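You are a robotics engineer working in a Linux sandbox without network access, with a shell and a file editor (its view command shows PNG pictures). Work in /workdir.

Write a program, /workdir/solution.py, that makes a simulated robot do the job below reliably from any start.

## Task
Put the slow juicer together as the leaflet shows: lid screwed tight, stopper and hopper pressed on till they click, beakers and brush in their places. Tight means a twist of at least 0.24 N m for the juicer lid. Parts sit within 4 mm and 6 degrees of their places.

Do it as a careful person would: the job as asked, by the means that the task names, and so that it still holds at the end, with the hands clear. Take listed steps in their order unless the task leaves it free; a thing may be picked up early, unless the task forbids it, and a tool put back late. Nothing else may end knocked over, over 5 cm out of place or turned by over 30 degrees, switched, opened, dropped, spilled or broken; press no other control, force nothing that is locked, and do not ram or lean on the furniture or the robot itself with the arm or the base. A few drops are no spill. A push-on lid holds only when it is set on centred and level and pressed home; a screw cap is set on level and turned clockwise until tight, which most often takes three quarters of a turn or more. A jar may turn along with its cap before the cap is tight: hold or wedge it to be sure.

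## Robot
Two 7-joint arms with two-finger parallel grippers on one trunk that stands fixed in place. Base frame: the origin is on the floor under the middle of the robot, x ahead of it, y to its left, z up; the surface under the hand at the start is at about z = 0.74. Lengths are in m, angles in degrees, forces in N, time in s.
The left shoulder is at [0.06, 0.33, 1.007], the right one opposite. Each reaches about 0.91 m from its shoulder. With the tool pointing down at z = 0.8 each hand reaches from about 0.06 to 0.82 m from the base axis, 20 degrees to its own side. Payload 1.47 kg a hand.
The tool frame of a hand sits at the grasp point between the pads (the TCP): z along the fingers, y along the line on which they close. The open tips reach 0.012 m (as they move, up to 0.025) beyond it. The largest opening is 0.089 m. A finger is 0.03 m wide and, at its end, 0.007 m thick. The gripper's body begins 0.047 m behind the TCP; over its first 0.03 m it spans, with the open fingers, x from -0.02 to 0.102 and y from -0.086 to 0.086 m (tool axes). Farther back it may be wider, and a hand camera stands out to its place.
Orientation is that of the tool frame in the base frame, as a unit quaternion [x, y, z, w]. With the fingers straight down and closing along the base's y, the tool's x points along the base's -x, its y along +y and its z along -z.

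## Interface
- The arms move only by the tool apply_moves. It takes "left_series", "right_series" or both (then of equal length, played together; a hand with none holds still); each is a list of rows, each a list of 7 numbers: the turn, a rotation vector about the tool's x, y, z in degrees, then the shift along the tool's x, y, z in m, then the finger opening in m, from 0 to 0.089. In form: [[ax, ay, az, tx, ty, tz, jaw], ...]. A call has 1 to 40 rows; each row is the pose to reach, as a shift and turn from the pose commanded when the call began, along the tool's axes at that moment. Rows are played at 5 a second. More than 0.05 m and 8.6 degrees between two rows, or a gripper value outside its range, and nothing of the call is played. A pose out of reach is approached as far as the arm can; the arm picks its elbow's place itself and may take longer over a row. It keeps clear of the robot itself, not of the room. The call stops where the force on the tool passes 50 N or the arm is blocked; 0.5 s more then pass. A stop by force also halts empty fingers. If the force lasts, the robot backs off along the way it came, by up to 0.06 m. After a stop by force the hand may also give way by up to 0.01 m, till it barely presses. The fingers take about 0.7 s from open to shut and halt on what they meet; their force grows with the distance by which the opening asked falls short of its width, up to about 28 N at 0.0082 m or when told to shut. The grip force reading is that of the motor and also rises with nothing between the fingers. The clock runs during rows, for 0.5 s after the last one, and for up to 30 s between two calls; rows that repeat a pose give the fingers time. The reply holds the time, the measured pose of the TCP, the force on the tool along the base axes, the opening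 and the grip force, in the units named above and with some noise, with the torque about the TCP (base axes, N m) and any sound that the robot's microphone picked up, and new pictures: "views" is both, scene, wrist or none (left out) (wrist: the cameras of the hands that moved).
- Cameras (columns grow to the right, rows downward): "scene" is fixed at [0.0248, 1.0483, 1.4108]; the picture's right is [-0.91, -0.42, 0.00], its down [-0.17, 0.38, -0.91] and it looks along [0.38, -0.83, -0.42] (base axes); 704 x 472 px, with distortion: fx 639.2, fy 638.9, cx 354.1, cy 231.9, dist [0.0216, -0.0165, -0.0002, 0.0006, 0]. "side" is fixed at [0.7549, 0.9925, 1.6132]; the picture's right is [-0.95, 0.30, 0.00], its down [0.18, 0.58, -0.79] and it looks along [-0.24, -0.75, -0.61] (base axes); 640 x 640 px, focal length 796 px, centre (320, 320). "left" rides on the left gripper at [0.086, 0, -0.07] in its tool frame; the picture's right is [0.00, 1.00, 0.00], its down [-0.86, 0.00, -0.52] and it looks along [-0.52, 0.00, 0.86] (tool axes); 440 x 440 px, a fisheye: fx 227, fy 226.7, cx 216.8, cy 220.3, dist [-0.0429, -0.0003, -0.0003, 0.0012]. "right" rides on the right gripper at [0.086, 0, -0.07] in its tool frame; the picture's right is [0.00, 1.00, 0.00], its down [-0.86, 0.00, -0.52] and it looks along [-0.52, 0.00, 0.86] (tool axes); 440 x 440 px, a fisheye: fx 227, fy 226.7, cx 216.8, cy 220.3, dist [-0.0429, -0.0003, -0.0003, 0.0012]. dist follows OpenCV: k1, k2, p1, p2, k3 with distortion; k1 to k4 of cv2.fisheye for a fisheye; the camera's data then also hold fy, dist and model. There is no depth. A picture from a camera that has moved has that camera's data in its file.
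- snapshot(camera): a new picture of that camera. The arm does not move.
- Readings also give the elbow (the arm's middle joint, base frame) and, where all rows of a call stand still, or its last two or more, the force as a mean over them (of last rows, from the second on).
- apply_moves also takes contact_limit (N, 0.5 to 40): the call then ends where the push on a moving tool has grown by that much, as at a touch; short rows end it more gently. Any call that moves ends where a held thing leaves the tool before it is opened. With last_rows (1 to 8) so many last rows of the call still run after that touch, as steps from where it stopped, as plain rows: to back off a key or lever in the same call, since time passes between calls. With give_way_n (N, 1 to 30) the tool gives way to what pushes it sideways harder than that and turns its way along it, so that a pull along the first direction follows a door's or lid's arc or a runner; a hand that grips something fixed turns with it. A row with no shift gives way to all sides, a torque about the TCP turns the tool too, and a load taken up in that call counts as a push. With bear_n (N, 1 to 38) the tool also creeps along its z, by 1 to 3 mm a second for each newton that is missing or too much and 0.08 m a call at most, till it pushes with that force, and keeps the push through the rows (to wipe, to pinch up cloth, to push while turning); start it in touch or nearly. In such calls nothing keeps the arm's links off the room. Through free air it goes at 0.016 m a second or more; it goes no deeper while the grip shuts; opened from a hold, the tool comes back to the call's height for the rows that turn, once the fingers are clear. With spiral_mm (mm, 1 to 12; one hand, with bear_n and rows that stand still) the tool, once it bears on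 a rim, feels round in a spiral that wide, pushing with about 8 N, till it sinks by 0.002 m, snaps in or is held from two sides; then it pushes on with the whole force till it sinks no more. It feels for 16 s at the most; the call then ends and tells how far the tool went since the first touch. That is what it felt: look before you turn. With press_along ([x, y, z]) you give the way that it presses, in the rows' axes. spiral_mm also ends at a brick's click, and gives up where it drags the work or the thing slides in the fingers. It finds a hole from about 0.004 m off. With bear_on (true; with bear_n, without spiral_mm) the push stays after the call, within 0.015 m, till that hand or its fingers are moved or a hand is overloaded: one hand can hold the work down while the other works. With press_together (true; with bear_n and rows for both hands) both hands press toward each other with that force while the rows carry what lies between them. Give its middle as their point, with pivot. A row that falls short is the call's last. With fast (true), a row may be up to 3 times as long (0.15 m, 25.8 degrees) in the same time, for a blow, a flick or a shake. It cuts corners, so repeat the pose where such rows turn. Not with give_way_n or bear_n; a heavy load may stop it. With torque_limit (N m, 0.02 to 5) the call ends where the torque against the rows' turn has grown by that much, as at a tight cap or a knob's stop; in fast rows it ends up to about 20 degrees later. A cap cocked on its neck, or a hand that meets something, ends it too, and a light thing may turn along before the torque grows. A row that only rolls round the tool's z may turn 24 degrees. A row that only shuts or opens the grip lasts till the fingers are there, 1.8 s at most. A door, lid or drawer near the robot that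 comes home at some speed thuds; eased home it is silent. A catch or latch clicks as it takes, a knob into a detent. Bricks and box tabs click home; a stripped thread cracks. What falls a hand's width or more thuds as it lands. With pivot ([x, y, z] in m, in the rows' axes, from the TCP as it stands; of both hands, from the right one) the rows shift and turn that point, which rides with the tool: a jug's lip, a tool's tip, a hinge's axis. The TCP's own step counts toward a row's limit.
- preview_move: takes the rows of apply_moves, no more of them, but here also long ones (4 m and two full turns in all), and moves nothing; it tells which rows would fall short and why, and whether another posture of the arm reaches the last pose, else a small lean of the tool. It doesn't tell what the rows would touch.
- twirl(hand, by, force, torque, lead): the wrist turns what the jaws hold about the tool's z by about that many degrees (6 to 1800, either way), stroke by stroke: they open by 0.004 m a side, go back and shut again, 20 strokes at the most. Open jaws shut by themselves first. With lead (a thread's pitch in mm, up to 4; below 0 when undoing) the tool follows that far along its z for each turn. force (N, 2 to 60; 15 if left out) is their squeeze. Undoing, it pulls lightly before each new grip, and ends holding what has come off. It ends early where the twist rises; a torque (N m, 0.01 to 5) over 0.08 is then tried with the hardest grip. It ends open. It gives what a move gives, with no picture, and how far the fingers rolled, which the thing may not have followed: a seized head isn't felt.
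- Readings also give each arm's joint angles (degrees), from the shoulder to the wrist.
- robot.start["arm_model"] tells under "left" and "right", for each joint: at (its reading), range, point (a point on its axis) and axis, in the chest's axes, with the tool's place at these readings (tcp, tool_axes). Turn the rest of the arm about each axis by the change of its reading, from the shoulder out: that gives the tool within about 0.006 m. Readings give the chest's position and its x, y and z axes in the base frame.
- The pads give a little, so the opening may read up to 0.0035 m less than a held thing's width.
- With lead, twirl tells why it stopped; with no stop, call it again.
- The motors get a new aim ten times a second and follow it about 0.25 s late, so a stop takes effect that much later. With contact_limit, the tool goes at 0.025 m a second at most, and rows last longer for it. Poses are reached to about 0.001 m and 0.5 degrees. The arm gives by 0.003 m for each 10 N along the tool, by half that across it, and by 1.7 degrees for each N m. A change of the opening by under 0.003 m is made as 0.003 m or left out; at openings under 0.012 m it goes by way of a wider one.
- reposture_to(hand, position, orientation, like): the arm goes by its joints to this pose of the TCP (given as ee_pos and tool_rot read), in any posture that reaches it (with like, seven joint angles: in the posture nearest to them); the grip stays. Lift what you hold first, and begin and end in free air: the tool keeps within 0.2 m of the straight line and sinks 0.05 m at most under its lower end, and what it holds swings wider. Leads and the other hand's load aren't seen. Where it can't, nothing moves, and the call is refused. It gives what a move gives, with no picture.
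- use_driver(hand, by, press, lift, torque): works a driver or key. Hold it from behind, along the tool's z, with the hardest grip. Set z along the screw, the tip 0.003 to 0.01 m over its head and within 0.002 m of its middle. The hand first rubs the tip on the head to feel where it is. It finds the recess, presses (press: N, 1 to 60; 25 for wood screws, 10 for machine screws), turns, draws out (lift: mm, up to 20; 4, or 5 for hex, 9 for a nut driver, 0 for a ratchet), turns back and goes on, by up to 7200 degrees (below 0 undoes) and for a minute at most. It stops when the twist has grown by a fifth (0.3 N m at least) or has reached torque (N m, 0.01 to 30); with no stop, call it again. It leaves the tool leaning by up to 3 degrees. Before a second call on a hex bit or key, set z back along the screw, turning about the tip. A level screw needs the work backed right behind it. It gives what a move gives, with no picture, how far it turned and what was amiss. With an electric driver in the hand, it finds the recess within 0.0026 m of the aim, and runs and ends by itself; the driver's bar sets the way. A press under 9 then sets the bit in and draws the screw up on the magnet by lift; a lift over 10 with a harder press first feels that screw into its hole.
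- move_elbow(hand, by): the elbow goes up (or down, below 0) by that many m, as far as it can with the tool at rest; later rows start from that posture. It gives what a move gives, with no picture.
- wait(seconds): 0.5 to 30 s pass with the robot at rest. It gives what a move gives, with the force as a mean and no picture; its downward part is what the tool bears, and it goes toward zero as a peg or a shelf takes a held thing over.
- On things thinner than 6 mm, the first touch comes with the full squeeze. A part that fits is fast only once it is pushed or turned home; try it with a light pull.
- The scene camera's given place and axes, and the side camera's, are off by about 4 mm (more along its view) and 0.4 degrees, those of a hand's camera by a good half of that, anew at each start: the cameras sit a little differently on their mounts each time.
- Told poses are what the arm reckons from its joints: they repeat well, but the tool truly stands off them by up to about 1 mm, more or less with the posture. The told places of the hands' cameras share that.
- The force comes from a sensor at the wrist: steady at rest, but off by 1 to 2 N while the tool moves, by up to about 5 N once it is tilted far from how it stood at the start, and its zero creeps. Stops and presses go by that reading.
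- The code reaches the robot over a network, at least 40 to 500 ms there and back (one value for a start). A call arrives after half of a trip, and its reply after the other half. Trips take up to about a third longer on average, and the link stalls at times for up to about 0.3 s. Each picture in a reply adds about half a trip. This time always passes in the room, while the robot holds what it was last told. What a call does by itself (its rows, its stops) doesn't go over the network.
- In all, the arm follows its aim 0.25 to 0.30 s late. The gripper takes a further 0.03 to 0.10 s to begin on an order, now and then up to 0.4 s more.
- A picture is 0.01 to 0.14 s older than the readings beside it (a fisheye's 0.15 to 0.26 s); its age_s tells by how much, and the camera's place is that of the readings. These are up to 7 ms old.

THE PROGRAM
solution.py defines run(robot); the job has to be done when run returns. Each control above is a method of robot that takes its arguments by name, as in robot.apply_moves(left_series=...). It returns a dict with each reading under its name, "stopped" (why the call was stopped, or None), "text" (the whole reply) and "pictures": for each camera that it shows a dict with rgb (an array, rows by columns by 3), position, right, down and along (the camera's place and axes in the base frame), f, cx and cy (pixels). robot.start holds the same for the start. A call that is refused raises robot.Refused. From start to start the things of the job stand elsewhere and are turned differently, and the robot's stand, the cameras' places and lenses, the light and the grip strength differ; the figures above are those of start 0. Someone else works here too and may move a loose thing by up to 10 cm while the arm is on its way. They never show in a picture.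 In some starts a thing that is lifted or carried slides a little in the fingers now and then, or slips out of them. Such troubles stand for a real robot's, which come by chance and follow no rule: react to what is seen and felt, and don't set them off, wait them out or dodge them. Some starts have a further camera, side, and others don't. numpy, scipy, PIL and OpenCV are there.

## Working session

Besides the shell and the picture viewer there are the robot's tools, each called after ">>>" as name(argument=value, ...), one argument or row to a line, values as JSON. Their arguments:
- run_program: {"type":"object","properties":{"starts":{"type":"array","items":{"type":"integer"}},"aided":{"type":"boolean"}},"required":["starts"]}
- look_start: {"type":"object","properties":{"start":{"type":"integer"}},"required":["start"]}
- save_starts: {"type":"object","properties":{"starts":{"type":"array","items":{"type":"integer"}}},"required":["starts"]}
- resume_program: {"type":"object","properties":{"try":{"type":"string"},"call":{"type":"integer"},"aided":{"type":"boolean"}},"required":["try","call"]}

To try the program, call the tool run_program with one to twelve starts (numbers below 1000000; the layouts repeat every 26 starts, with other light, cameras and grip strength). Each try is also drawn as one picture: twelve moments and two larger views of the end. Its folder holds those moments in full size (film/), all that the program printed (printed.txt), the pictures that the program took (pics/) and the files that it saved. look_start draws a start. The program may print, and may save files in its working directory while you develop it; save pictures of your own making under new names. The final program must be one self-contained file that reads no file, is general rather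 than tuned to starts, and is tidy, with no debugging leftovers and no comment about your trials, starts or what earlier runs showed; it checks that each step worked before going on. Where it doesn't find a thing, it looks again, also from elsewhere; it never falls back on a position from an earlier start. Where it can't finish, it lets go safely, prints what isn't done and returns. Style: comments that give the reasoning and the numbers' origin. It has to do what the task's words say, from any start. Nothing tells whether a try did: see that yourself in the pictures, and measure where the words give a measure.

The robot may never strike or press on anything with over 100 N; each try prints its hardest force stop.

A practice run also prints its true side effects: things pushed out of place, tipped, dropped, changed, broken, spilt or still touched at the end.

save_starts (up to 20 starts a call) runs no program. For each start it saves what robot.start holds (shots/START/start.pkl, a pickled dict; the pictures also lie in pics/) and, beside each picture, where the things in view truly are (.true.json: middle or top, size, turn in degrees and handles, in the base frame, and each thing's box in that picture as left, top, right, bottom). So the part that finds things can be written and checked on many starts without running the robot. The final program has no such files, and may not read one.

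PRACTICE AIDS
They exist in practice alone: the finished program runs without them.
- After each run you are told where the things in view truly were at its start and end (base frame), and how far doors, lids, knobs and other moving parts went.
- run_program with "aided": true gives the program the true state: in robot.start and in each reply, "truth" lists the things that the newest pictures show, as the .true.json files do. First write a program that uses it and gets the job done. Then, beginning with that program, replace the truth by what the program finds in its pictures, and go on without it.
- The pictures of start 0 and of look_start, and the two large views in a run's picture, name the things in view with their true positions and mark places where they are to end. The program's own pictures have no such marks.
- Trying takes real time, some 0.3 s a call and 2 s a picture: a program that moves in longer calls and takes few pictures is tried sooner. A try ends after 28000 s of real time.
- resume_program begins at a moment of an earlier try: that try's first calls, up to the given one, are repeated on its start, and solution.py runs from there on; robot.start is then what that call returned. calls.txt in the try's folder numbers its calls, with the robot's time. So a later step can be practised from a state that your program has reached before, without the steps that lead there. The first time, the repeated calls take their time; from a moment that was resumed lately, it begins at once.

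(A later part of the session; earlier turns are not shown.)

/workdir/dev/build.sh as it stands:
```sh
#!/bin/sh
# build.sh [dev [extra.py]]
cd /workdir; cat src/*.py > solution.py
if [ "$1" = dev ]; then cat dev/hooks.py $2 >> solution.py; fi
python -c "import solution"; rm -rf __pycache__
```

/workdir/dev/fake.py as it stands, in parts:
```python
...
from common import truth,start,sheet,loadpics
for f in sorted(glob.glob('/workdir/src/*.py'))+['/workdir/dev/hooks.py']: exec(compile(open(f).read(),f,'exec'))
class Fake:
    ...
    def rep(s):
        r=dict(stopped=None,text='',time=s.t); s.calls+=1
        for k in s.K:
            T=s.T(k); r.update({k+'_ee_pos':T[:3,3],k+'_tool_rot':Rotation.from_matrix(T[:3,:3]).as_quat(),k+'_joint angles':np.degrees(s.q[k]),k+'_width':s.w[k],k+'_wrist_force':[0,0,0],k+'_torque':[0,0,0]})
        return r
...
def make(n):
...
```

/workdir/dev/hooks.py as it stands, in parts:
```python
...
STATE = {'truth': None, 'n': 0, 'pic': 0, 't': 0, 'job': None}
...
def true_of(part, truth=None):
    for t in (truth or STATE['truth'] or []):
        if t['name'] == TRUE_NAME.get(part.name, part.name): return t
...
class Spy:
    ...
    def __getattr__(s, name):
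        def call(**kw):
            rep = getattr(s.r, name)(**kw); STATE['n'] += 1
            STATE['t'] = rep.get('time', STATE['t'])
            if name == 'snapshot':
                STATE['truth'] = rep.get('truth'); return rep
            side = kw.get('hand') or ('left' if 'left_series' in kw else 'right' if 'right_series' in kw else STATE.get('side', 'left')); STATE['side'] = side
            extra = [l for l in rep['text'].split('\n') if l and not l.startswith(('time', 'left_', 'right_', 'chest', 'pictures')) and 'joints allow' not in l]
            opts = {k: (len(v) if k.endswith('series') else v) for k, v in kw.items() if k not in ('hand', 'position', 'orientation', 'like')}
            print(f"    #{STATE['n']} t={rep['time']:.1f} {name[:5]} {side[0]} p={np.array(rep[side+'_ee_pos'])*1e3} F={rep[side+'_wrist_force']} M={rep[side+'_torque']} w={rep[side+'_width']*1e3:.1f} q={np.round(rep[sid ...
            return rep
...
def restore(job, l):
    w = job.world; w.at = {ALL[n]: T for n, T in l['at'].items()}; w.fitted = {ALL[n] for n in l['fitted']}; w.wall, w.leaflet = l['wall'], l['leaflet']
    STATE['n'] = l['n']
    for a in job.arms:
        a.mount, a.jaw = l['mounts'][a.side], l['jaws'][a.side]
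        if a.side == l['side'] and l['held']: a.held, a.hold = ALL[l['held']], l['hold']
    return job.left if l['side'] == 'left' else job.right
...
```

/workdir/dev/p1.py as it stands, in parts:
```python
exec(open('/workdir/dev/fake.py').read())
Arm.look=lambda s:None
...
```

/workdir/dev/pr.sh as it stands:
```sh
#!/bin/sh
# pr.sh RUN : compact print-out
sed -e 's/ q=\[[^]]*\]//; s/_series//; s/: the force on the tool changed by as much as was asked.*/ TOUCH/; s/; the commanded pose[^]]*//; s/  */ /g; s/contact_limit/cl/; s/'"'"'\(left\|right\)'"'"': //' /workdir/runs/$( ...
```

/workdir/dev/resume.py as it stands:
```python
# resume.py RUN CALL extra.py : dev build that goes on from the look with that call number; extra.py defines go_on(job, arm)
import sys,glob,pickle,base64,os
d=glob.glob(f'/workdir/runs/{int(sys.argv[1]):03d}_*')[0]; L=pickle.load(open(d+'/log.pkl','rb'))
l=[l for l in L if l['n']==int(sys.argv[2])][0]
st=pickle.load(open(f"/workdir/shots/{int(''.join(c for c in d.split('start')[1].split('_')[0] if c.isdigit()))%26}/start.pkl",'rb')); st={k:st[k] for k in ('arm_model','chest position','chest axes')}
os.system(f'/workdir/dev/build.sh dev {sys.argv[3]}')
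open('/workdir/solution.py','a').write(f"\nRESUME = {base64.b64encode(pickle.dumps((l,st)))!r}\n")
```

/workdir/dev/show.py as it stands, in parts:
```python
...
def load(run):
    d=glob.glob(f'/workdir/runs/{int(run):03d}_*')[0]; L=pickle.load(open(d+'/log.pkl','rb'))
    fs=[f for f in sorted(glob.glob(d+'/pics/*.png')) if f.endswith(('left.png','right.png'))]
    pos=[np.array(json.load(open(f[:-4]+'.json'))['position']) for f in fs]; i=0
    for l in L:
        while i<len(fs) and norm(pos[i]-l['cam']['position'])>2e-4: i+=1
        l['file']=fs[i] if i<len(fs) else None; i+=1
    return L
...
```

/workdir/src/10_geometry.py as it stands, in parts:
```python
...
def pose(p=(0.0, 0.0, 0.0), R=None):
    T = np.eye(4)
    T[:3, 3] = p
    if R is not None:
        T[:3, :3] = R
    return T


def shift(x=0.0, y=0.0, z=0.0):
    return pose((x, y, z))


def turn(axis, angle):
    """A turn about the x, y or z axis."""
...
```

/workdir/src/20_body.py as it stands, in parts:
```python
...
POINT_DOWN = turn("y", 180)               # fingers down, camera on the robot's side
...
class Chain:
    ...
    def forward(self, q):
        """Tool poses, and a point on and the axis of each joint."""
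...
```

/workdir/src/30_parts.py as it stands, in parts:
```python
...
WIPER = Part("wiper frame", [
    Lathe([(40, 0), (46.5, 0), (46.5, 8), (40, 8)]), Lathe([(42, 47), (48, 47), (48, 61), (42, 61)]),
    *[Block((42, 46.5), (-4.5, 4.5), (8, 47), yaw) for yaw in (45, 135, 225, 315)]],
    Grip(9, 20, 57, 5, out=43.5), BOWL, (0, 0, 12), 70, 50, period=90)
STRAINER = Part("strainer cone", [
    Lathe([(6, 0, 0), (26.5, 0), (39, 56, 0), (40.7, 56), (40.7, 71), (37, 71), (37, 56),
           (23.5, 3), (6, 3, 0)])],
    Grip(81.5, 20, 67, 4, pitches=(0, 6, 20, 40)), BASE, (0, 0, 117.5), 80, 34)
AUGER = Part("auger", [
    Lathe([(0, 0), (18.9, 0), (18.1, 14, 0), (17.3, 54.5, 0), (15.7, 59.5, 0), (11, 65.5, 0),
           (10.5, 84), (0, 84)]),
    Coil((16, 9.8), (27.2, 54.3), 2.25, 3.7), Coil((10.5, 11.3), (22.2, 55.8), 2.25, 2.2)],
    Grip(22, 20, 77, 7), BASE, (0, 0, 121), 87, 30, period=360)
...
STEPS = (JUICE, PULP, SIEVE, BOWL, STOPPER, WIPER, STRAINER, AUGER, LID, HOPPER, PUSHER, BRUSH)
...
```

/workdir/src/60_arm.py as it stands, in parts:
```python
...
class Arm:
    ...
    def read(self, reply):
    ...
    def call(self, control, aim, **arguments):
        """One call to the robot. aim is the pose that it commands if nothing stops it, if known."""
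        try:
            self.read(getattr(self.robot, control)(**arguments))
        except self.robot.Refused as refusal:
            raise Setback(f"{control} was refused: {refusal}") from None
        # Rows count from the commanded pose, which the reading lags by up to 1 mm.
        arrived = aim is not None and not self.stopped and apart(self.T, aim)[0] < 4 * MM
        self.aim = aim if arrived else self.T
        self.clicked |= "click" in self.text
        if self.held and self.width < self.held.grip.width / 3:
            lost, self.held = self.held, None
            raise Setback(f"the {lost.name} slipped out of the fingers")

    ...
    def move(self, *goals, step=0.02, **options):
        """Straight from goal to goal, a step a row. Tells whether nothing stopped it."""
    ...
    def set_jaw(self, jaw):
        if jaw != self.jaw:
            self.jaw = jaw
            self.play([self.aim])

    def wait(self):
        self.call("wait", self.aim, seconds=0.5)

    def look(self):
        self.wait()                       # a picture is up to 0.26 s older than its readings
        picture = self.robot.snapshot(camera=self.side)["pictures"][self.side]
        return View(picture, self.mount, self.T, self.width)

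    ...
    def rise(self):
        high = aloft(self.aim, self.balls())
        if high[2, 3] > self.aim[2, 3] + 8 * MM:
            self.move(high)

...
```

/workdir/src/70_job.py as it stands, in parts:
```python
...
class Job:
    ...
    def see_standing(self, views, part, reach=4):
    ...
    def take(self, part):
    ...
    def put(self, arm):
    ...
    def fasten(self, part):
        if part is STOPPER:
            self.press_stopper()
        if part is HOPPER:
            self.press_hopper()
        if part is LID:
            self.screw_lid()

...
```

```bash
cd /workdir && dev/pr.sh 14 | sed -n '/PLAN juicing/,$p' | cut -c1-230
```

```text
PLAN juicing bowl cost=0.7 left lean=0 1.5s
 #106 t=148.4 apply l p=[582.9 54.8 889.1] F=[0.0, 0.0, -0.4] M=[0.01, 0.01, 0.0] w=24.8 {1} 
 #107 t=150.6 repos l p=[641.5 323.6 881.8] F=[0.1, -0.3, -0.3] M=[0.06, 0.03, 0.0] w=24.8 {} 
 #108 t=151.7 wait l p=[641.4 323.7 881.5] F=[0.1, -0.2, -0.2] M=[0.04, 0.03, 0.0] w=24.8 {'seconds': 0.5} 
 stand juicing bowl s=0.75 n=429 c=[626.9 272.1 771. ] yaw=99.0 tilt=0.0 | err=[ 0.9 -0.9 0. ] tyaw=99.0 ttilt=0 0.2s
 #110 t=154.0 apply l p=[641.8 323.9 847.8] F=[-0.1, 0.0, -0.1] M=[0.01, -0.01, 0.0] w=24.8 {2} 
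 #111 t=155.1 wait l p=[641.8 323.9 847.8] F=[-0.3, 0.0, -0.1] M=[0.01, -0.02, 0.0] w=24.8 {'seconds': 0.5} 
 stand juicing bowl s=0.73 n=458 c=[626.6 272. 771. ] yaw=98.9 tilt=0.0 | err=[ 0.6 -1. 0. ] tyaw=99.0 ttilt=0 0.1s
 #113 t=156.4 apply l p=[641.3 323.8 837.7] F=[0.1, 0.0, 0.2] M=[0.01, 0.01, 0.0] w=24.8 {2} 
 #114 t=158.4 apply l p=[640.6 324.6 802.5] F=[0.0, 0.4, -0.2] M=[-0.05, 0.01, 0.0] w=24.8 {2, 'cl': 6} 
 #115 t=159.7 apply l p=[640.7 324.6 802.8] F=[-0.5, 0.4, 0.3] M=[-0.02, 0.11, -0.01] w=4.9 {1} 
 #116 t=160.8 wait l p=[640.7 324.6 802.8] F=[-0.5, 0.2, -0.4] M=[0.01, -0.04, -0.01] w=4.9 {'seconds': 0.5} 
 #117 t=162.4 apply l p=[641.5 323.8 823.2] F=[-0.2, 0.2, -2.3] M=[0.05, -0.03, -0.01] w=4.9 {5} 
 #118 t=163.5 wait l p=[641.4 323.8 822.9] F=[-0.3, 0.2, -2.2] M=[0.06, -0.04, -0.01] w=4.9 {'seconds': 0.5} 
 held juicing bowl s=0.76 n=447 c=[629.2 269.6 791.4] yaw=101.1 tilt=0.4 | err=[ 1.2 -1.4 0.4] tyaw=101.0 ttilt=0
 #120 t=166.3 apply l p=[640.7 323.9 919.4] F=[-0.2, 0.0, -2.3] M=[0.1, -0.02, 0.0] w=4.9 {9} 
 #121 t=167.4 repos l p=[640. 324.1 969.6] F=[-0.2, -0.1, -1.7] M=[0.11, -0.03, 0.0] w=4.9 {} 
 #122 t=171.2 repos l p=[565.5 -88.4 975.4] F=[0.1, 0.2, -1.7] M=[-0.09, 0.05, 0.0] w=4.9 {} 
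 #123 t=172.3 wait l p=[565.6 -88. 975.5] F=[0.0, 0.1, -1.5] M=[-0.08, 0.05, 0.0] w=4.9 {'seconds': 0.5} 
 held juicing bowl s=0.62 n=445 c=[591.9 -40.1 943.9] yaw=-91.8 tilt=0.4 | err=[ 1.9 -0.1 0.9] tyaw=-92.0 ttilt=0
 stand base s=0.83 n=492 c=[580.6 -39.7 814.5] yaw=-92.2 tilt=0.0 | err=[ 1.6 -0.7 -0.5] tyaw=-92.0 ttilt=0 0.0s
 #125 t=173.7 apply l p=[563.4 -86.5 965.4] F=[0.2, 0.0, -2.2] M=[-0.06, 0.05, 0.0] w=4.9 {1} 
 #126 t=174.6 apply l p=[564.1 -86.8 959.9] F=[-0.2, 0.1, -1.9] M=[-0.08, 0.01, 0.0] w=4.9 {1, 'cl': 4} 
 #127 t=181.2 apply l p=[564. -86.9 907.8] F=[0.0, 0.0, 0.0] M=[-0.04, -0.01, 0.01] w=4.9 {29, 'cl': 4} ["stopped in row 29 (left hand) TOUCH
 #128 t=182.3 wait l p=[564. -86.9 907.8] F=[0.1, -0.1, -0.1] M=[-0.04, 0.02, 0.01] w=4.9 {'seconds': 0.5} 
 short 0.5189154981127819
 #129 t=183.3 apply l p=[563.6 -86.2 907.9] F=[0.0, -0.3, -0.5] M=[0.04, 0.0, 0.0] w=24.8 {1} 
 #130 t=184.8 apply l p=[563.3 -87. 952.4] F=[0.1, 0.2, -0.5] M=[-0.03, 0.02, -0.01] w=24.8 {4} 
 #131 t=185.9 wait l p=[563.3 -87.3 952.5] F=[0.1, 0.0, -0.4] M=[0.0, 0.02, 0.0] w=24.8 {'seconds': 0.5} 
 FITTED juicing bowl s=0.71 n=450 c=[590.5 -39.5 876.1] yaw=-93.5 tilt=0.2 | err=[ 1.5 -0.5 0.1] tyaw=-92.0 ttilt=0
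PLAN spout stopper cost=2.3 left lean=0 0.5s
 #133 t=187.7 apply l p=[563.3 -87.2 952.5] F=[0.0, 0.2, -0.4] M=[-0.02, 0.02, 0.0] w=40.9 {1} 
 #134 t=188.7 repos l p=[ 562.9 -87.8 1002.3] F=[0.1, -0.2, -0.2] M=[0.04, 0.02, -0.01] w=40.9 {} 
 #135 t=191.4 repos l p=[764.2 271.5 880. ] F=[-0.4, 0.1, -0.2] M=[-0.01, -0.05, 0.0] w=40.9 {} 
 #136 t=192.5 wait l p=[764.2 271.6 879.9] F=[-0.4, 0.1, -0.2] M=[-0.01, -0.04, 0.0] w=40.9 {'seconds': 0.5} 
 stand spout stopper s=0.70 n=41 c=[764.3 273.9 750.5] yaw=85.0 tilt=0.0 | err=[ 1.3 -0.1 -0.5] tyaw=85.0 ttilt=0 0.0s
 #138 t=194.7 apply l p=[764.4 273.7 820.6] F=[0.0, -0.3, -0.3] M=[0.05, 0.02, 0.0] w=40.9 {3} 
 #139 t=195.8 wait l p=[764.8 274.1 820.1] F=[0.0, -0.1, -0.2] M=[0.01, 0.0, 0.0] w=40.9 {'seconds': 0.5} 
 stand spout stopper s=0.70 n=57 c=[764.4 274.1 750.5] yaw=85.0 tilt=0.0 | err=[ 1.4 0.1 -0.5] tyaw=85.0 ttilt=0 0.0s
 #141 t=197.2 apply l p=[765.1 274.3 810.7] F=[0.1, -0.1, 0.1] M=[0.02, 0.01, 0.0] w=40.9 {2} 
 #142 t=199.2 apply l p=[764.5 274.5 775.7] F=[0.0, 0.1, 0.0] M=[-0.01, 0.01, 0.0] w=40.9 {2, 'cl': 6} 
 #143 t=200.5 apply l p=[764.4 274.5 775.5] F=[0.0, 0.0, -0.2] M=[0.0, 0.01, 0.01] w=19.9 {1} 
 #144 t=201.6 wait l p=[764.4 274.5 775.6] F=[0.0, 0.1, -0.2] M=[-0.01, 0.01, 0.0] w=19.9 {'seconds': 0.5} 
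 #145 t=203.3 apply l p=[764.6 274.7 795.6] F=[-0.1, -0.1, -0.7] M=[0.02, 0.0, 0.0] w=19.9 {5} 
 #146 t=204.4 wait l p=[764.6 274.7 795.4] F=[0.0, -0.1, -0.5] M=[0.02, 0.01, 0.0] w=19.9 {'seconds': 0.5} 
 held spout stopper s=0.61 n=33 c=[765. 273.6 770.5] yaw=85.0 tilt=0.4 | err=[ 0. -0.4 -0.5] tyaw=85.0 ttilt=0
 #148 t=207.2 apply l p=[763.9 274.1 891.8] F=[0.1, 0.2, 0.0] M=[-0.02, 0.02, 0.01] w=19.9 {9} 
 #149 t=209.0 repos l p=[584. 35.9 936.5] F=[0.3, 0.2, -0.3] M=[-0.02, 0.04, 0.0] w=19.9 {} 
 #150 t=210.1 wait l p=[583.8 35.5 935.1] F=[0.0, -0.1, -0.4] M=[0.02, 0.0, 0.0] w=19.9 {'seconds': 0.5} 
 held spout stopper s=0.60 n=41 c=[584.5 34.3 910.3] yaw=102.6 tilt=0.2 | err=[ 0.5 -0.7 -0.7] tyaw=103.0 ttilt=0
 stand juicing bowl s=0.68 n=500 c=[590. -39.7 876. ] yaw=-92.4 tilt=0.0 | err=[ 1. -0.7 0. ] tyaw=-92.0 ttilt=0 0.0s
 #152 t=211.2 apply l p=[583.2 35.9 924. ] F=[0.3, 0.0, 0.0] M=[0.03, 0.04, 0.0] w=19.9 {1} 
 #153 t=212.1 apply l p=[583.6 34.8 917. ] F=[0.1, -0.2, -0.1] M=[0.05, 0.01, 0.01] w=19.9 {1, 'cl': 4} 
 #154 t=214.2 apply l p=[583.5 35.3 909.3] F=[0.1, -0.1, -0.3] M=[0.01, 0.03, 0.01] w=19.9 {11, 'cl': 4} ["stopped in row 7 (left hand) TOUCH
 #155 t=215.3 wait l p=[583.7 35.3 909.8] F=[0.2, 0.0, 0.0] M=[0.01, 0.02, 0.0] w=19.9 {'seconds': 0.5} 
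 short 6.525200412768275
 #156 t=217.8 apply l p=[584. 35.4 903.6] F=[-0.6, -0.2, 4.0] M=[-0.05, 0.05, -0.01] w=19.9 {5, 'bear_n': 8, 'press_along': [0.0028294887596406366, -6.207654037428145e-05, 0.9999959950619113], 'spiral_mm': 3} ['the left tool went 
 #157 t=218.9 apply l p=[583.9 36.2 901.5] F=[0.1, -0.2, 0.0] M=[0.05, 0.02, 0.01] w=40.9 {1} 
 #158 t=220.3 apply l p=[584.1 35.6 946.9] F=[0.2, 0.3, -0.6] M=[-0.02, 0.04, 0.0] w=40.9 {4} 
 #159 t=221.4 wait l p=[584. 36.1 946.8] F=[0.1, 0.2, -0.3] M=[-0.02, 0.03, 0.0] w=40.9 {'seconds': 0.5} 
 FITTED spout stopper s=0.67 n=50 c=[585. 33.9 878.7] yaw=102.7 tilt=1.0 | err=[ 1. -0.1 -0.3] tyaw=102.0 ttilt=0
 #161 t=225.7 repos l p=[ 300. 330.2 1047. ] F=[0.0, 0.2, 0.0] M=[-0.02, 0.01, 0.0] w=40.9 {} 
 #162 t=227.2 apply r p=[ 299.7 -329.8 1047.2] F=[-0.3, -0.3, -0.4] M=[0.05, -0.05, 0.01] w=0.0 {1} 
 #163 t=228.6 repos r p=[ 381.9 -145.7 1046.9] F=[-0.1, -0.5, -0.7] M=[0.1, -0.02, 0.01] w=0.0 {} 
 #164 t=231.3 repos r p=[ 554.9 -123.4 966.9] F=[-0.6, -0.1, 0.0] M=[0.02, -0.07, -0.04] w=0.0 {} 
 #165 t=232.6 apply l p=[ 300.3 330.4 1047. ] F=[0.0, 0.2, -0.2] M=[-0.02, 0.01, 0.01] w=0.0 {1} 
 #166 t=236.2 repos l p=[584.9 33.7 959.2] F=[0.3, 0.1, -0.2] M=[-0.01, 0.04, 0.0] w=0.0 {} 
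 #167 t=237.4 apply r p=[ 561. -101.7 939.6] F=[0.0, -0.1, 0.5] M=[-0.01, 0.0, 0.0] w=0.0 {2} 
 #168 t=240.1 apply r p=[ 561.8 -102. 926.9] F=[-0.1, -0.4, 0.4] M=[-0.01, 0.01, 0.0] w=0.0 {11, 'cl': 3} ["stopped in row 10 (right hand) TOUCH
 #169 t=241.7 apply r p=[ 562.9 -101.4 926.5] F=[-3.0, -0.5, 15.0] M=[0.14, -0.02, 0.02] w=0.0 {5, 'bear_n': 15, 'press_along': [0.5015433411209108, 0.00019810796884298099, 0.86513249721098], 'bear_on': True} 
 #170 t=242.7 apply l p=[584.8 34.4 927. ] F=[-0.3, 0.2, -0.1] M=[-0.02, -0.03, 0.0] w=0.0 {2} 
 #171 t=245.1 apply l p=[584.4 34.1 914.6] F=[0.2, 0.0, -0.2] M=[0.02, 0.04, 0.0] w=0.0 {11, 'cl': 3} ["stopped in row 9 (left hand) TOUCH
 #172 t=246.8 apply l p=[585.1 33.5 913.3] F=[-4.2, 2.5, 11.3] M=[0.05, 0.17, 0.0] w=0.0 {5, 'bear_n': 12, 'press_along': [-0.004418387288639648, 0.003530711290379013, 0.9999840058378696]} ['heard: snap']
 #173 t=248.4 apply l p=[585.5 33.4 913.3] F=[-7.1, 4.1, 19.7] M=[0.1, 0.33, -0.02] w=0.0 {5, 'bear_n': 20, 'press_along': [-0.0006716044249936789, 0.0059604892718189, 0.9999820105957592]} 
 #174 t=250.0 apply l p=[585.8 33.7 913. ] F=[-9.5, 5.5, 28.7] M=[0.12, 0.41, -0.02] w=0.0 {5, 'bear_n': 29, 'press_along': [-0.0008876688995004865, 0.007949035009941293, 0.9999680119315496]} 
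 #175 t=251.7 apply l p=[586.8 33.2 912.9] F=[-13.9, 8.0, 38.4] M=[0.14, 0.57, -0.02] w=0.0 {5, 'bear_n': 38, 'press_along': [0.0026429507485528254, 0.012367090265164731, 0.9999200317473965]} 
 #176 t=253.9 apply l p=[585. 34.1 929.2] F=[0.2, 0.1, -0.2] M=[0.01, 0.03, 0.0] w=0.0 {4} 
 #177 t=255.0 wait l p=[585. 34.1 929.5] F=[0.0, 0.0, -0.2] M=[0.02, 0.01, 0.0] w=0.0 {'seconds': 0.5} 
 #178 t=256.4 apply r p=[ 554.9 -122.3 956.3] F=[0.0, -0.2, 0.2] M=[0.03, 0.0, 0.0] w=0.0 {4} 
 #179 t=257.6 wait r p=[ 554.2 -123. 956.5] F=[0.1, -0.2, 0.3] M=[0.02, 0.02, 0.01] w=0.0 {'seconds': 0.5} 
 FITTED spout stopper s=0.70 n=53 c=[585.1 34.9 876.7] yaw=102.7 tilt=0.7 | err=[ 2.1 -0.1 -1.3] tyaw=104.0 ttilt=0
PLAN wiper frame cost=2.3 right lean=0 1.0s
 #181 t=262.3 repos l p=[ 299.9 329.8 1046.4] F=[0.2, -0.2, 0.1] M=[0.06, 0.04, 0.0] w=0.0 {} 
 #182 t=263.5 apply r p=[ 554.5 -123. 956.3] F=[-0.3, -0.3, 0.1] M=[0.04, -0.03, -0.02] w=28.7 {1} 
 #183 t=266.2 repos r p=[ 368.2 -191.3 880.1] F=[-0.4, -0.5, -0.1] M=[0.08, -0.06, 0.0] w=28.7 {} 
 #184 t=267.5 repos r p=[ 340.6 -266.8 880.3] F=[-0.1, -0.1, 0.3] M=[0.04, -0.01, 0.0] w=28.7 {} 
 #185 t=268.6 wait r p=[ 341.2 -267. 879.9] F=[-0.1, -0.5, -0.1] M=[0.09, -0.01, 0.0] w=28.7 {'seconds': 0.5} 
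 stand wiper frame s=0.80 n=555 c=[ 382.4 -281.2 770.5] yaw=-125.6 tilt=0.0 | err=[-0.6 0.8 0.5] tyaw=-125.0 ttilt=0 0.3s
 #187 t=270.1 apply r p=[ 341.5 -265.7 851.9] F=[0.0, -0.3, -0.1] M=[0.05, -0.01, 0.01] w=28.7 {2} 
 #188 t=272.2 apply r p=[ 341.8 -266.1 816.8] F=[-0.1, -0.5, 0.1] M=[0.08, -0.02, 0.01] w=28.7 {2, 'cl': 6} 
 #189 t=273.4 apply r p=[ 341.7 -266.1 816.7] F=[0.0, -0.3, 0.0] M=[0.06, -0.01, 0.01] w=8.0 {1} 
 #190 t=274.5 wait r p=[ 341.7 -266.1 816.7] F=[-0.3, -0.4, -0.2] M=[0.08, -0.04, 0.01] w=8.0 {'seconds': 0.5} 
 #191 t=276.2 apply r p=[ 341.2 -265.7 836.7] F=[-0.5, -0.3, -0.6] M=[0.06, -0.05, 0.0] w=8.0 {5} 
 #192 t=277.3 wait r p=[ 341.1 -265.7 836.4] F=[-0.1, -0.3, -0.8] M=[0.06, 0.0, 0.0] w=8.0 {'seconds': 0.5} 
 held wiper frame s=0.80 n=617 c=[ 381.6 -279.7 790.7] yaw=-124.5 tilt=0.1 | err=[-0.4 1.3 0.7] tyaw=-124.0 ttilt=0
 #194 t=279.6 apply r p=[ 341.4 -266.1 904.9] F=[0.3, -0.1, -0.1] M=[0.02, 0.04, -0.01] w=0.0 {9} ['stopped in row 7 (right hand): the held thing left the tool]
Traceback (most recent call last):
 File "solution.py", line 1366, in run
 _run(spy)
 ~~~~^^^^^
 File "solution.py", line 1282, in run
 Job(robot).run()
 ~~~~~~~~~~~~~~^^
 File "solution.py", line 1277, in run
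 self.put(self.take(part))
 ~~~~~~~~~^^^^^^
 File "solution.py", line 1171, in take
 arm.move(high, step=0.012)
 ~~~~~~~~^^^^^^^^^^^^^^^^^^
 File "solution.py", line 848, in move
 self.play(poses[first:first + 40], **options)
 ~~~~~~~~~^^^^^^^^^^^^^^^^^^^^^^^^^^^^^^^^^^^^
 File "solution.py", line 836, in play
 self.call("apply_moves", None if "bear_n" in options else poses[-1],
 ~~~~~~~~~^^^^^^^^^^^^^^^^^^^^^^^^^^^^^^^^^^^^^^^^^^^^^^^^^^^^^^^^^^^
 File "solution.py", line 830, in call
 raise Setback(f"the {lost.name} slipped out of the fingers")
<run_path>.Setback: the wiper frame slipped out of the fingers

cpu 14.411373375
 
```

```bash
cd /workdir && ls runs/014_start0/ runs/014_start0/film; grep -h "went" runs/014_start0/printed.txt | cut -c250-; grep -h "left the tool" runs/*/printed.txt | cut -c1-60,150-400
```

```text
runs/014_start0/:
calls.txt
film
film.png
log.pkl
pics
printed.txt
solution.py

runs/014_start0/film:
00_0s.png
01_22s.png
02_43s.png
03_61s.png
04_79s.png
05_96s.png
06_121s.png
07_142s.png
08_171s.png
09_202s.png
10_240s.png
11_280s.png
ral_mm': 3} ['the left tool went since the first touch: [-0.0002, 0.0002, -0.0059]', 'stopped in row 5 (left hand): it sank and bears again, or is held from two sides; the commanded pose is now the measured one']
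    #100 t=140.9 repos l p=[645.2 227.1 836.5] F=[-0.3, -0.2and): the held thing left the tool; the commanded pose is now the measured one']
<run_path>.Setback: the left arm was held up: stopped (left 
    #194 t=279.6 apply r p=[ 341.4 -266.1  904.9] F=[0.3, -09} ['stopped in row 7 (right hand): the held thing left the tool; the commanded pose is now the measured one']
```

View /workdir/runs/014_start0/film.png

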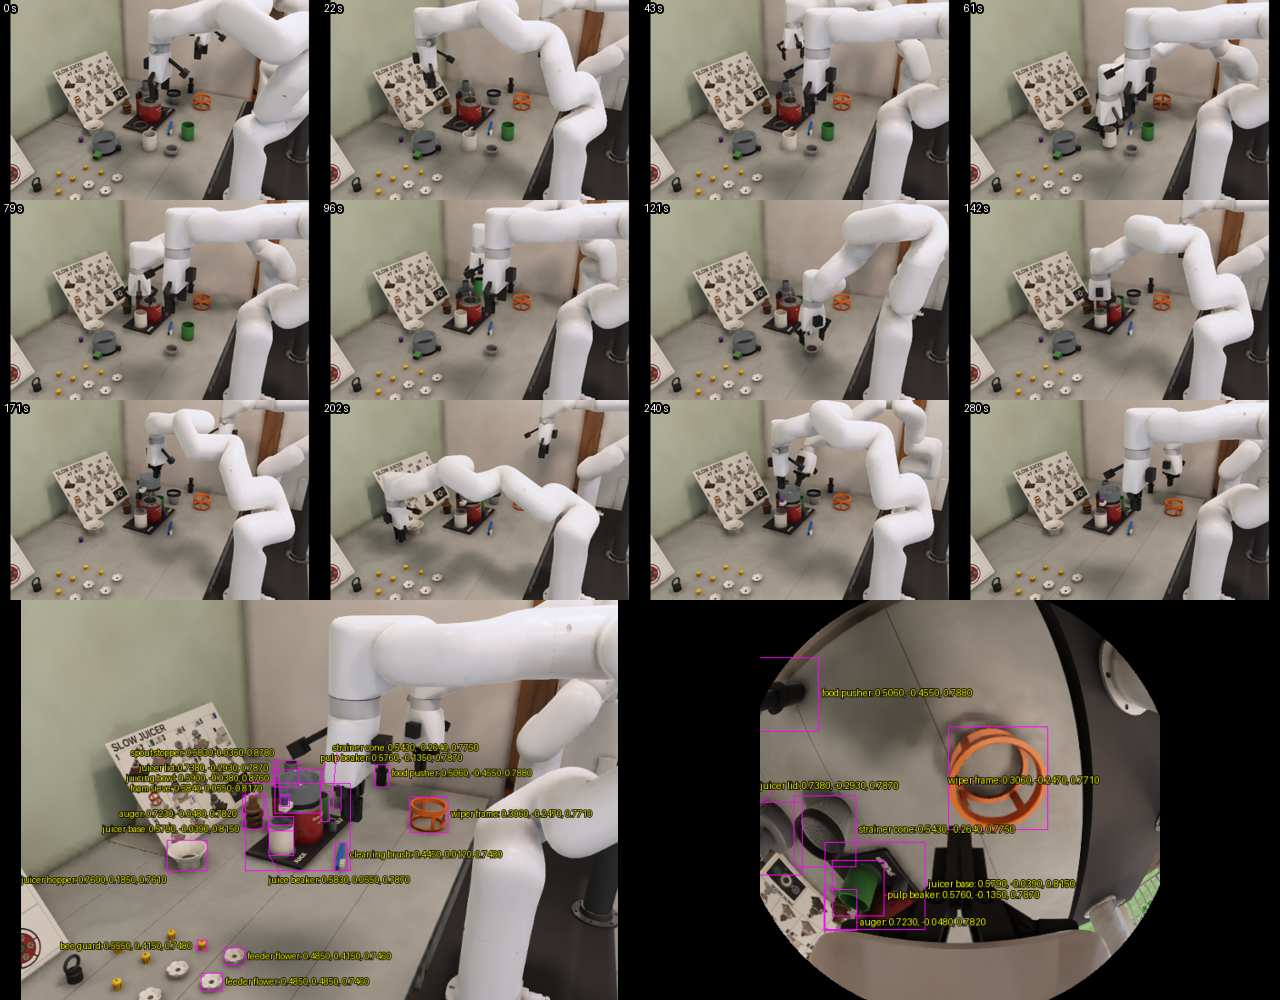

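```bash
cd /workdir && sed -i 's/self.clicked |= "click" in self.text/self.clicked |= bool(re.search("heard:.*(snap|click)", self.text))/' src/60_arm.py && sed -i '1i import re' src/10_geometry.py && python - <<'E'
p='dev/hooks.py'; s=open(p).read()
s=s.replace("'orientation', 'like')","'orientation', 'like', 'press_along', 'seconds')")
open(p,'w').write(s)
E
cat > /tmp/x.py <<'E'
def go_on(job, arm):
    for part in STEPS[5:]:
        job.put(job.take(part)); job.fasten(part)
E
python dev/resume.py 14 180 /tmp/x.py
```

```text
(no output)
```

>>> resume_program(
  try="014_start0",
  call=180,
  aided=true,
)

```text
start 0: the program ran to its end; ended at 351 s after 65 calls; force stops 0; side effects: sj auger is still touched; picture: runs/015_start0/film.png
truly, at the start (base frame, m): juicer base middle [0.579, -0.039, 0.815], turned -92.0 degrees; juice beaker middle [0.469, 0.188, 0.775], turned -171.0 degrees; pulp beaker middle [0.348, 0.05, 0.775], turned 163.0 degrees; foam sieve middle [0.368, 0.189, 0.753], turned -131.0 degrees; juicing bowl middle [0.626, 0.273, 0.771], turned 99.0 degrees; wiper frame middle [0.383, -0.282, 0.77], turned -125.0 degrees; strainer cone middle [0.543, -0.264, 0.775], turned -95.0 degrees; auger middle [0.723, -0.048, 0.782], turned 81.0 degrees; food pusher middle [0.506, -0.455, 0.788], turned -152.0 degrees; cleaning brush middle [0.445, 0.012, 0.748], turned 20.0 degrees; spout stopper middle [0.763, 0.274, 0.751], turned 85.0 degrees; juicer lid middle [0.738, -0.293, 0.787], turned -92.0 degrees; juicer hopper middle [0.76, 0.185, 0.761], turned 90.0 degrees; feeder flower middle [0.485, 0.415, 0.746], turned -44.0 degrees; bee guard middle [0.555, 0.415, 0.748], turned 90.0 degrees; feeder flower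 middle [0.485, 0.485, 0.746], turned -67.0 degrees
truly, at the end (base frame, m): juicer base middle [0.579, -0.039, 0.815], turned -92.0 degrees; juice beaker middle [0.583, 0.055, 0.787], turned 163.0 degrees; pulp beaker middle [0.576, -0.135, 0.787], turned 133.0 degrees; foam sieve middle [0.584, 0.055, 0.817], turned -153.0 degrees; juicing bowl middle [0.59, -0.037, 0.876], turned -93.0 degrees; wiper frame middle [0.58, -0.039, 0.888], turned -97.0 degrees; strainer cone middle [0.579, -0.039, 0.893], turned -78.0 degrees; auger middle [0.723, -0.049, 0.899], turned 81.0 degrees; food pusher middle [0.506, -0.455, 0.788], turned -152.0 degrees; cleaning brush middle [0.445, 0.012, 0.748], turned 20.0 degrees; spout stopper middle [0.583, 0.036, 0.878], turned 104.0 degrees; juicer lid middle [0.738, -0.293, 0.787], turned -92.0 degrees; juicer hopper middle [0.76, 0.185, 0.761], turned 90.0 degrees; juicer leaflet middle [0.914, -0.03, 0.873], turned -90.0 degrees; feeder flower middle [0.485, 0.415, 0.746], turned -44.0 degrees; feeder flower middle [0.485, 0.485, 0.746], turned -67.0 degrees
```

```bash
cd /workdir && dev/pr.sh 15 | grep -v "^ #" | cut -c1-200 | grep -v "^ *[~^]*$"; dev/pr.sh 15 | grep -E "TOUCH|bear" | cut -c1-250
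```

```text
PLAN wiper frame cost=2.3 right lean=0 0.9s
 stand wiper frame s=0.79 n=556 c=[ 382.5 -281.1 770.5] yaw=-125.6 tilt=0.0 | err=[-0.5 0.9 0.5] tyaw=-125.0 ttilt=0 0.3s
 held wiper frame s=0.80 n=621 c=[ 381.4 -279.8 791.4] yaw=-123.6 tilt=0.2 | err=[-0.6 1.2 0.4] tyaw=-123.0 ttilt=0
 held wiper frame s=0.37 n=607 c=[580. -41.3 956.5] yaw=-89.0 tilt=1.8 | err=[3. 0.7 7.5] tyaw=-92.0 ttilt=9
 stand juicing bowl s=0.67 n=309 c=[590.5 -37. 876. ] yaw=-93.1 tilt=0.0 | err=[0.5 1. 0. ] tyaw=-92.0 ttilt=0 0.0s
 short 2.486116314485143
 FITTED wiper frame s=0.79 n=463 c=[581.3 -36.9 888.9] yaw=-96.9 tilt=0.3 | err=[-0.7 0.1 0.9] tyaw=-96.0 ttilt=0
PLAN strainer cone cost=1.9 right lean=0 0.4s
 stand strainer cone s=0.72 n=308 c=[ 543.4 -262.4 775.5] yaw=-95.0 tilt=0.0 | err=[0.4 1.6 0.5] tyaw=-95.0 ttilt=0 0.0s
 held strainer cone s=0.71 n=367 c=[ 543.1 -262.4 795.9] yaw=-95.0 tilt=0.5 | err=[0.1 1.6 0.9] tyaw=-95.0 ttilt=0
 held strainer cone s=0.77 n=372 c=[580.9 -40.2 975. ] yaw=-77.5 tilt=0.2 | err=[-0.1 0.8 1. ] tyaw=-78.0 ttilt=0
 stand base s=0.64 n=310 c=[579.1 -38.4 814.5] yaw=-92.2 tilt=0.0 | err=[ 0.1 0.6 -0.5] tyaw=-92.0 ttilt=0 0.0s
 short 1.1698636288052233
 FITTED strainer cone s=0.81 n=267 c=[578.9 -38.8 894.2] yaw=-77.3 tilt=0.2 | err=[-0.1 0.2 1.2] tyaw=-78.0 ttilt=0
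PLAN auger cost=3.6 right lean=15 0.7s
 stand auger s=0.60 n=171 c=[722.8 -48.8 782. ] yaw=78.5 tilt=0.0 | err=[-0.2 -0.8 0. ] tyaw=81.0 ttilt=0 0.1s
 held auger s=0.64 n=162 c=[722.4 -48.7 802.8] yaw=77.6 tilt=0.7 | err=[-0.6 -0.7 0.8] tyaw=81.0 ttilt=0
Traceback (most recent call last):
 File "solution.py", line 1365, in run
 go_on(job, arm)
 File "solution.py", line 1374, in go_on
 job.put(job.take(part)); job.fasten(part)
 File "solution.py", line 1182, in put
 _, best = self.begin(self.options(paths[:, ::-1], cost, [arm]), 0)
 File "solution.py", line 1136, in begin
 arm.travel(q)
 File "solution.py", line 989, in travel
 self.call("reposture_to", tool, hand=self.side, position=tool[:3, 3].tolist(),
 File "solution.py", line 824, in call
 raise Setback(f"{control} was refused: {refusal}") from None
<run_path>.Setback: reposture_to was refused: it found no way there; nothing moved
cpu 4.406346927
 #202 t=294.3 apply r p=[538.6 -41.9 938. ] F=[0.0, -0.2, 0.5] M=[0.08, 0.01, 0.01] w=8.0 {31, 'cl': 4} ["stopped in row 30 (right hand) TOUCH
 #226 t=328.8 apply r p=[580.4 -37.5 936. ] F=[0.0, -0.4, 0.3] M=[0.04, 0.01, 0.01] w=80.8 {23, 'cl': 4} ["stopped in row 23 (right hand) TOUCH
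```

```bash
cd /workdir && python - <<'E'
p='dev/hooks.py'; s=open(p).read()
s=s.replace("            rep = getattr(s.r, name)(**kw); STATE['n'] += 1\n","""            try: rep = getattr(s.r, name)(**kw); STATE['n'] += 1
            except s.Refused as e:
                print('REFUSED', name, e, {k: np.round(v, 3).tolist() if isinstance(v, list) else v for k, v in kw.items()}); raise
""")
open(p,'w').write(s)
E
grep "^    #" runs/015_start0/printed.txt | tail -2 | cut -c1-200; tail -3 runs/015_start0/calls.txt | cut -c1-300
cat > /tmp/r.py <<'E'
exec(open('/workdir/dev/fake.py').read())
L=pickle.load(open('/workdir/runs/015_start0/log.pkl','rb'))
r,j=make(0); arm=restore(j,L[-1]); print(L[-1]['n'])
line=[l for l in open('/workdir/runs/015_start0/printed.txt') if l.startswith('    #')][-1]
r.q['right']=np.radians(eval(line.split('q=')[1].split(']')[0]+']')); r.q['left']=j.left.resting; r.w['right']=0.022; r.part=AUGER
for a in j.arms: a.read(r.rep()); a.aim=a.T
o=Arm.route
def route(s,g):
    w=o(s,g); print(np.degrees([s.q]+w).round()); print(s.chain.forward(np.array([s.q]+w))[0][:,:3,3]*1e3); raise SystemExit
Arm.route=route
j.put(arm)
E
python /tmp/r.py
```

```text
    #242 t=347.9 wait r p=[722.7 -53.9 854.5] F=[-0.1, 0.3, -0.9] M=[-0.05, -0.01, 0.0] w=22.0 q=[27, 53, -14, 60, 28, 63, 109] {} 
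    #244 t=350.5 apply r p=[723.  -54.7 951.2] F=[0.0, -0.2, -0.9] M=[0.02, 0.02, 0.0] w=22.0 q=[25, 51, -15, 47, 25, 77, 113] {'right_series': 9} 
242 347.9 s wait
243 348.0 s snapshot
244 350.5 s apply_moves
243
[[ 25.  51. -15.  47.  25.  77. 113.]
 [ 46.  24. -16.  52.  -7. 112. -59.]
 [ 43.  37. -15.  53.  -4.  99. -58.]]
[[ 722.9  -58.1  955. ]
 [ 507.7  -70.1 1164.3]
 [ 579.   -33.9 1044.3]]
```

```bash
cd /workdir && cat > /tmp/x.py <<'E'
def go_on(job, arm):
    arm = job.right
    for p in (WIPER, STRAINER): job.world.fitted.add(p)
    # spreading grip on the wiper
    T = job.world.at[WIPER]
    arm.set_jaw(0.045)
    arm.go([T @ shift(z=0.15) @ turn('z', y) @ POINT_DOWN for y in (0, 90, 180, 270)])
    job.see_standing([arm.look()], WIPER); T = job.world.at[WIPER]
    top = pose(T[:3, 3] + [0, 0, 0.15], arm.aim[:3, :3])
    arm.move(shift(z=-0.09) @ top, contact_limit=5)
    arm.set_jaw(0.089); arm.wait(); print(arm.text)
    arm.move(top); arm.look(); print(true_of(WIPER))
    arm.move(top @ turn('z', 30), shift(y=0.1) @ top, top, step=0.05); arm.look(); print(true_of(WIPER))
    arm.move(shift(z=-0.092) @ top, contact_limit=4)
    arm.set_jaw(0.045); arm.move(top); arm.look(); print(true_of(WIPER))
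    arm = job.take(AUGER)
    def travel(s, goal):
        way = s.route(goal); print(np.degrees([s.q] + way).round())
        def go(q, d):
            tool = s.chain.forward(q[None])[0][0]
            try: s.call("reposture_to", tool, hand=s.side, position=tool[:3, 3].tolist(), orientation=Rotation.from_matrix(tool[:3, :3]).as_quat().tolist(), like=np.degrees(q).tolist())
            except Setback:
                if d > 3: raise
                go((s.q + q) / 2, d + 1); go(q, d + 1)
        for q in way: go(q, 0)
    Arm.travel = lambda s, g: (s.rise(), travel(s, g)) if np.abs(g - s.q).max() > 0.03 else None
    job.put(arm)
    for part in STEPS[8:]:
        job.put(job.take(part)); job.fasten(part)
E
python dev/resume.py 14 180 /tmp/x.py
```

```text
(no output)
```

>>> resume_program(
  try="014_start0",
  call=180,
  aided=true,
)

```text
start 0: the program ran to its end; ended at 564 s after 181 calls; force stops 0; side effects: none; picture: runs/016_start0/film.png
truly, at the start (base frame, m): juicer base middle [0.579, -0.039, 0.815], turned -92.0 degrees; juice beaker middle [0.469, 0.188, 0.775], turned -171.0 degrees; pulp beaker middle [0.348, 0.05, 0.775], turned 163.0 degrees; foam sieve middle [0.368, 0.189, 0.753], turned -131.0 degrees; juicing bowl middle [0.626, 0.273, 0.771], turned 99.0 degrees; wiper frame middle [0.383, -0.282, 0.77], turned -125.0 degrees; strainer cone middle [0.543, -0.264, 0.775], turned -95.0 degrees; auger middle [0.723, -0.048, 0.782], turned 81.0 degrees; food pusher middle [0.506, -0.455, 0.788], turned -152.0 degrees; cleaning brush middle [0.445, 0.012, 0.748], turned 20.0 degrees; spout stopper middle [0.763, 0.274, 0.751], turned 85.0 degrees; juicer lid middle [0.738, -0.293, 0.787], turned -92.0 degrees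; juicer hopper middle [0.76, 0.185, 0.761], turned 90.0 degrees; feeder flower middle [0.485, 0.415, 0.746], turned -44.0 degrees; bee guard middle [0.555, 0.415, 0.748], turned 90.0 degrees; feeder flower middle [0.485, 0.485, 0.746], turned -67.0 degrees
truly, at the end (base frame, m): juicer base middle [0.579, -0.039, 0.815], turned -92.0 degrees; juice beaker middle [0.583, 0.055, 0.787], turned 163.0 degrees; pulp beaker middle [0.576, -0.135, 0.787], turned 133.0 degrees; foam sieve middle [0.584, 0.055, 0.817], turned -153.0 degrees; juicing bowl middle [0.588, -0.039, 0.876], turned -91.0 degrees; wiper frame middle [0.413, -0.298, 0.77], turned -126.0 degrees; strainer cone middle [0.543, -0.264, 0.775], turned -95.0 degrees; auger middle [0.58, -0.04, 0.9], turned -85.0 degrees; food pusher middle [0.579, -0.039, 0.998], turned -75.0 degrees; cleaning brush middle [0.517, -0.089, 0.808], turned 1.0 degrees; spout stopper middle [0.58, 0.034, 0.878], turned 105.0 degrees; juicer lid middle [0.578, -0.04, 0.945], turned 126.0 degrees; juicer hopper middle [0.578, -0.04, 0.999], turned 62.0 degrees; juicer leaflet middle [0.914, -0.03, 0.873], turned -90.0 degrees
```

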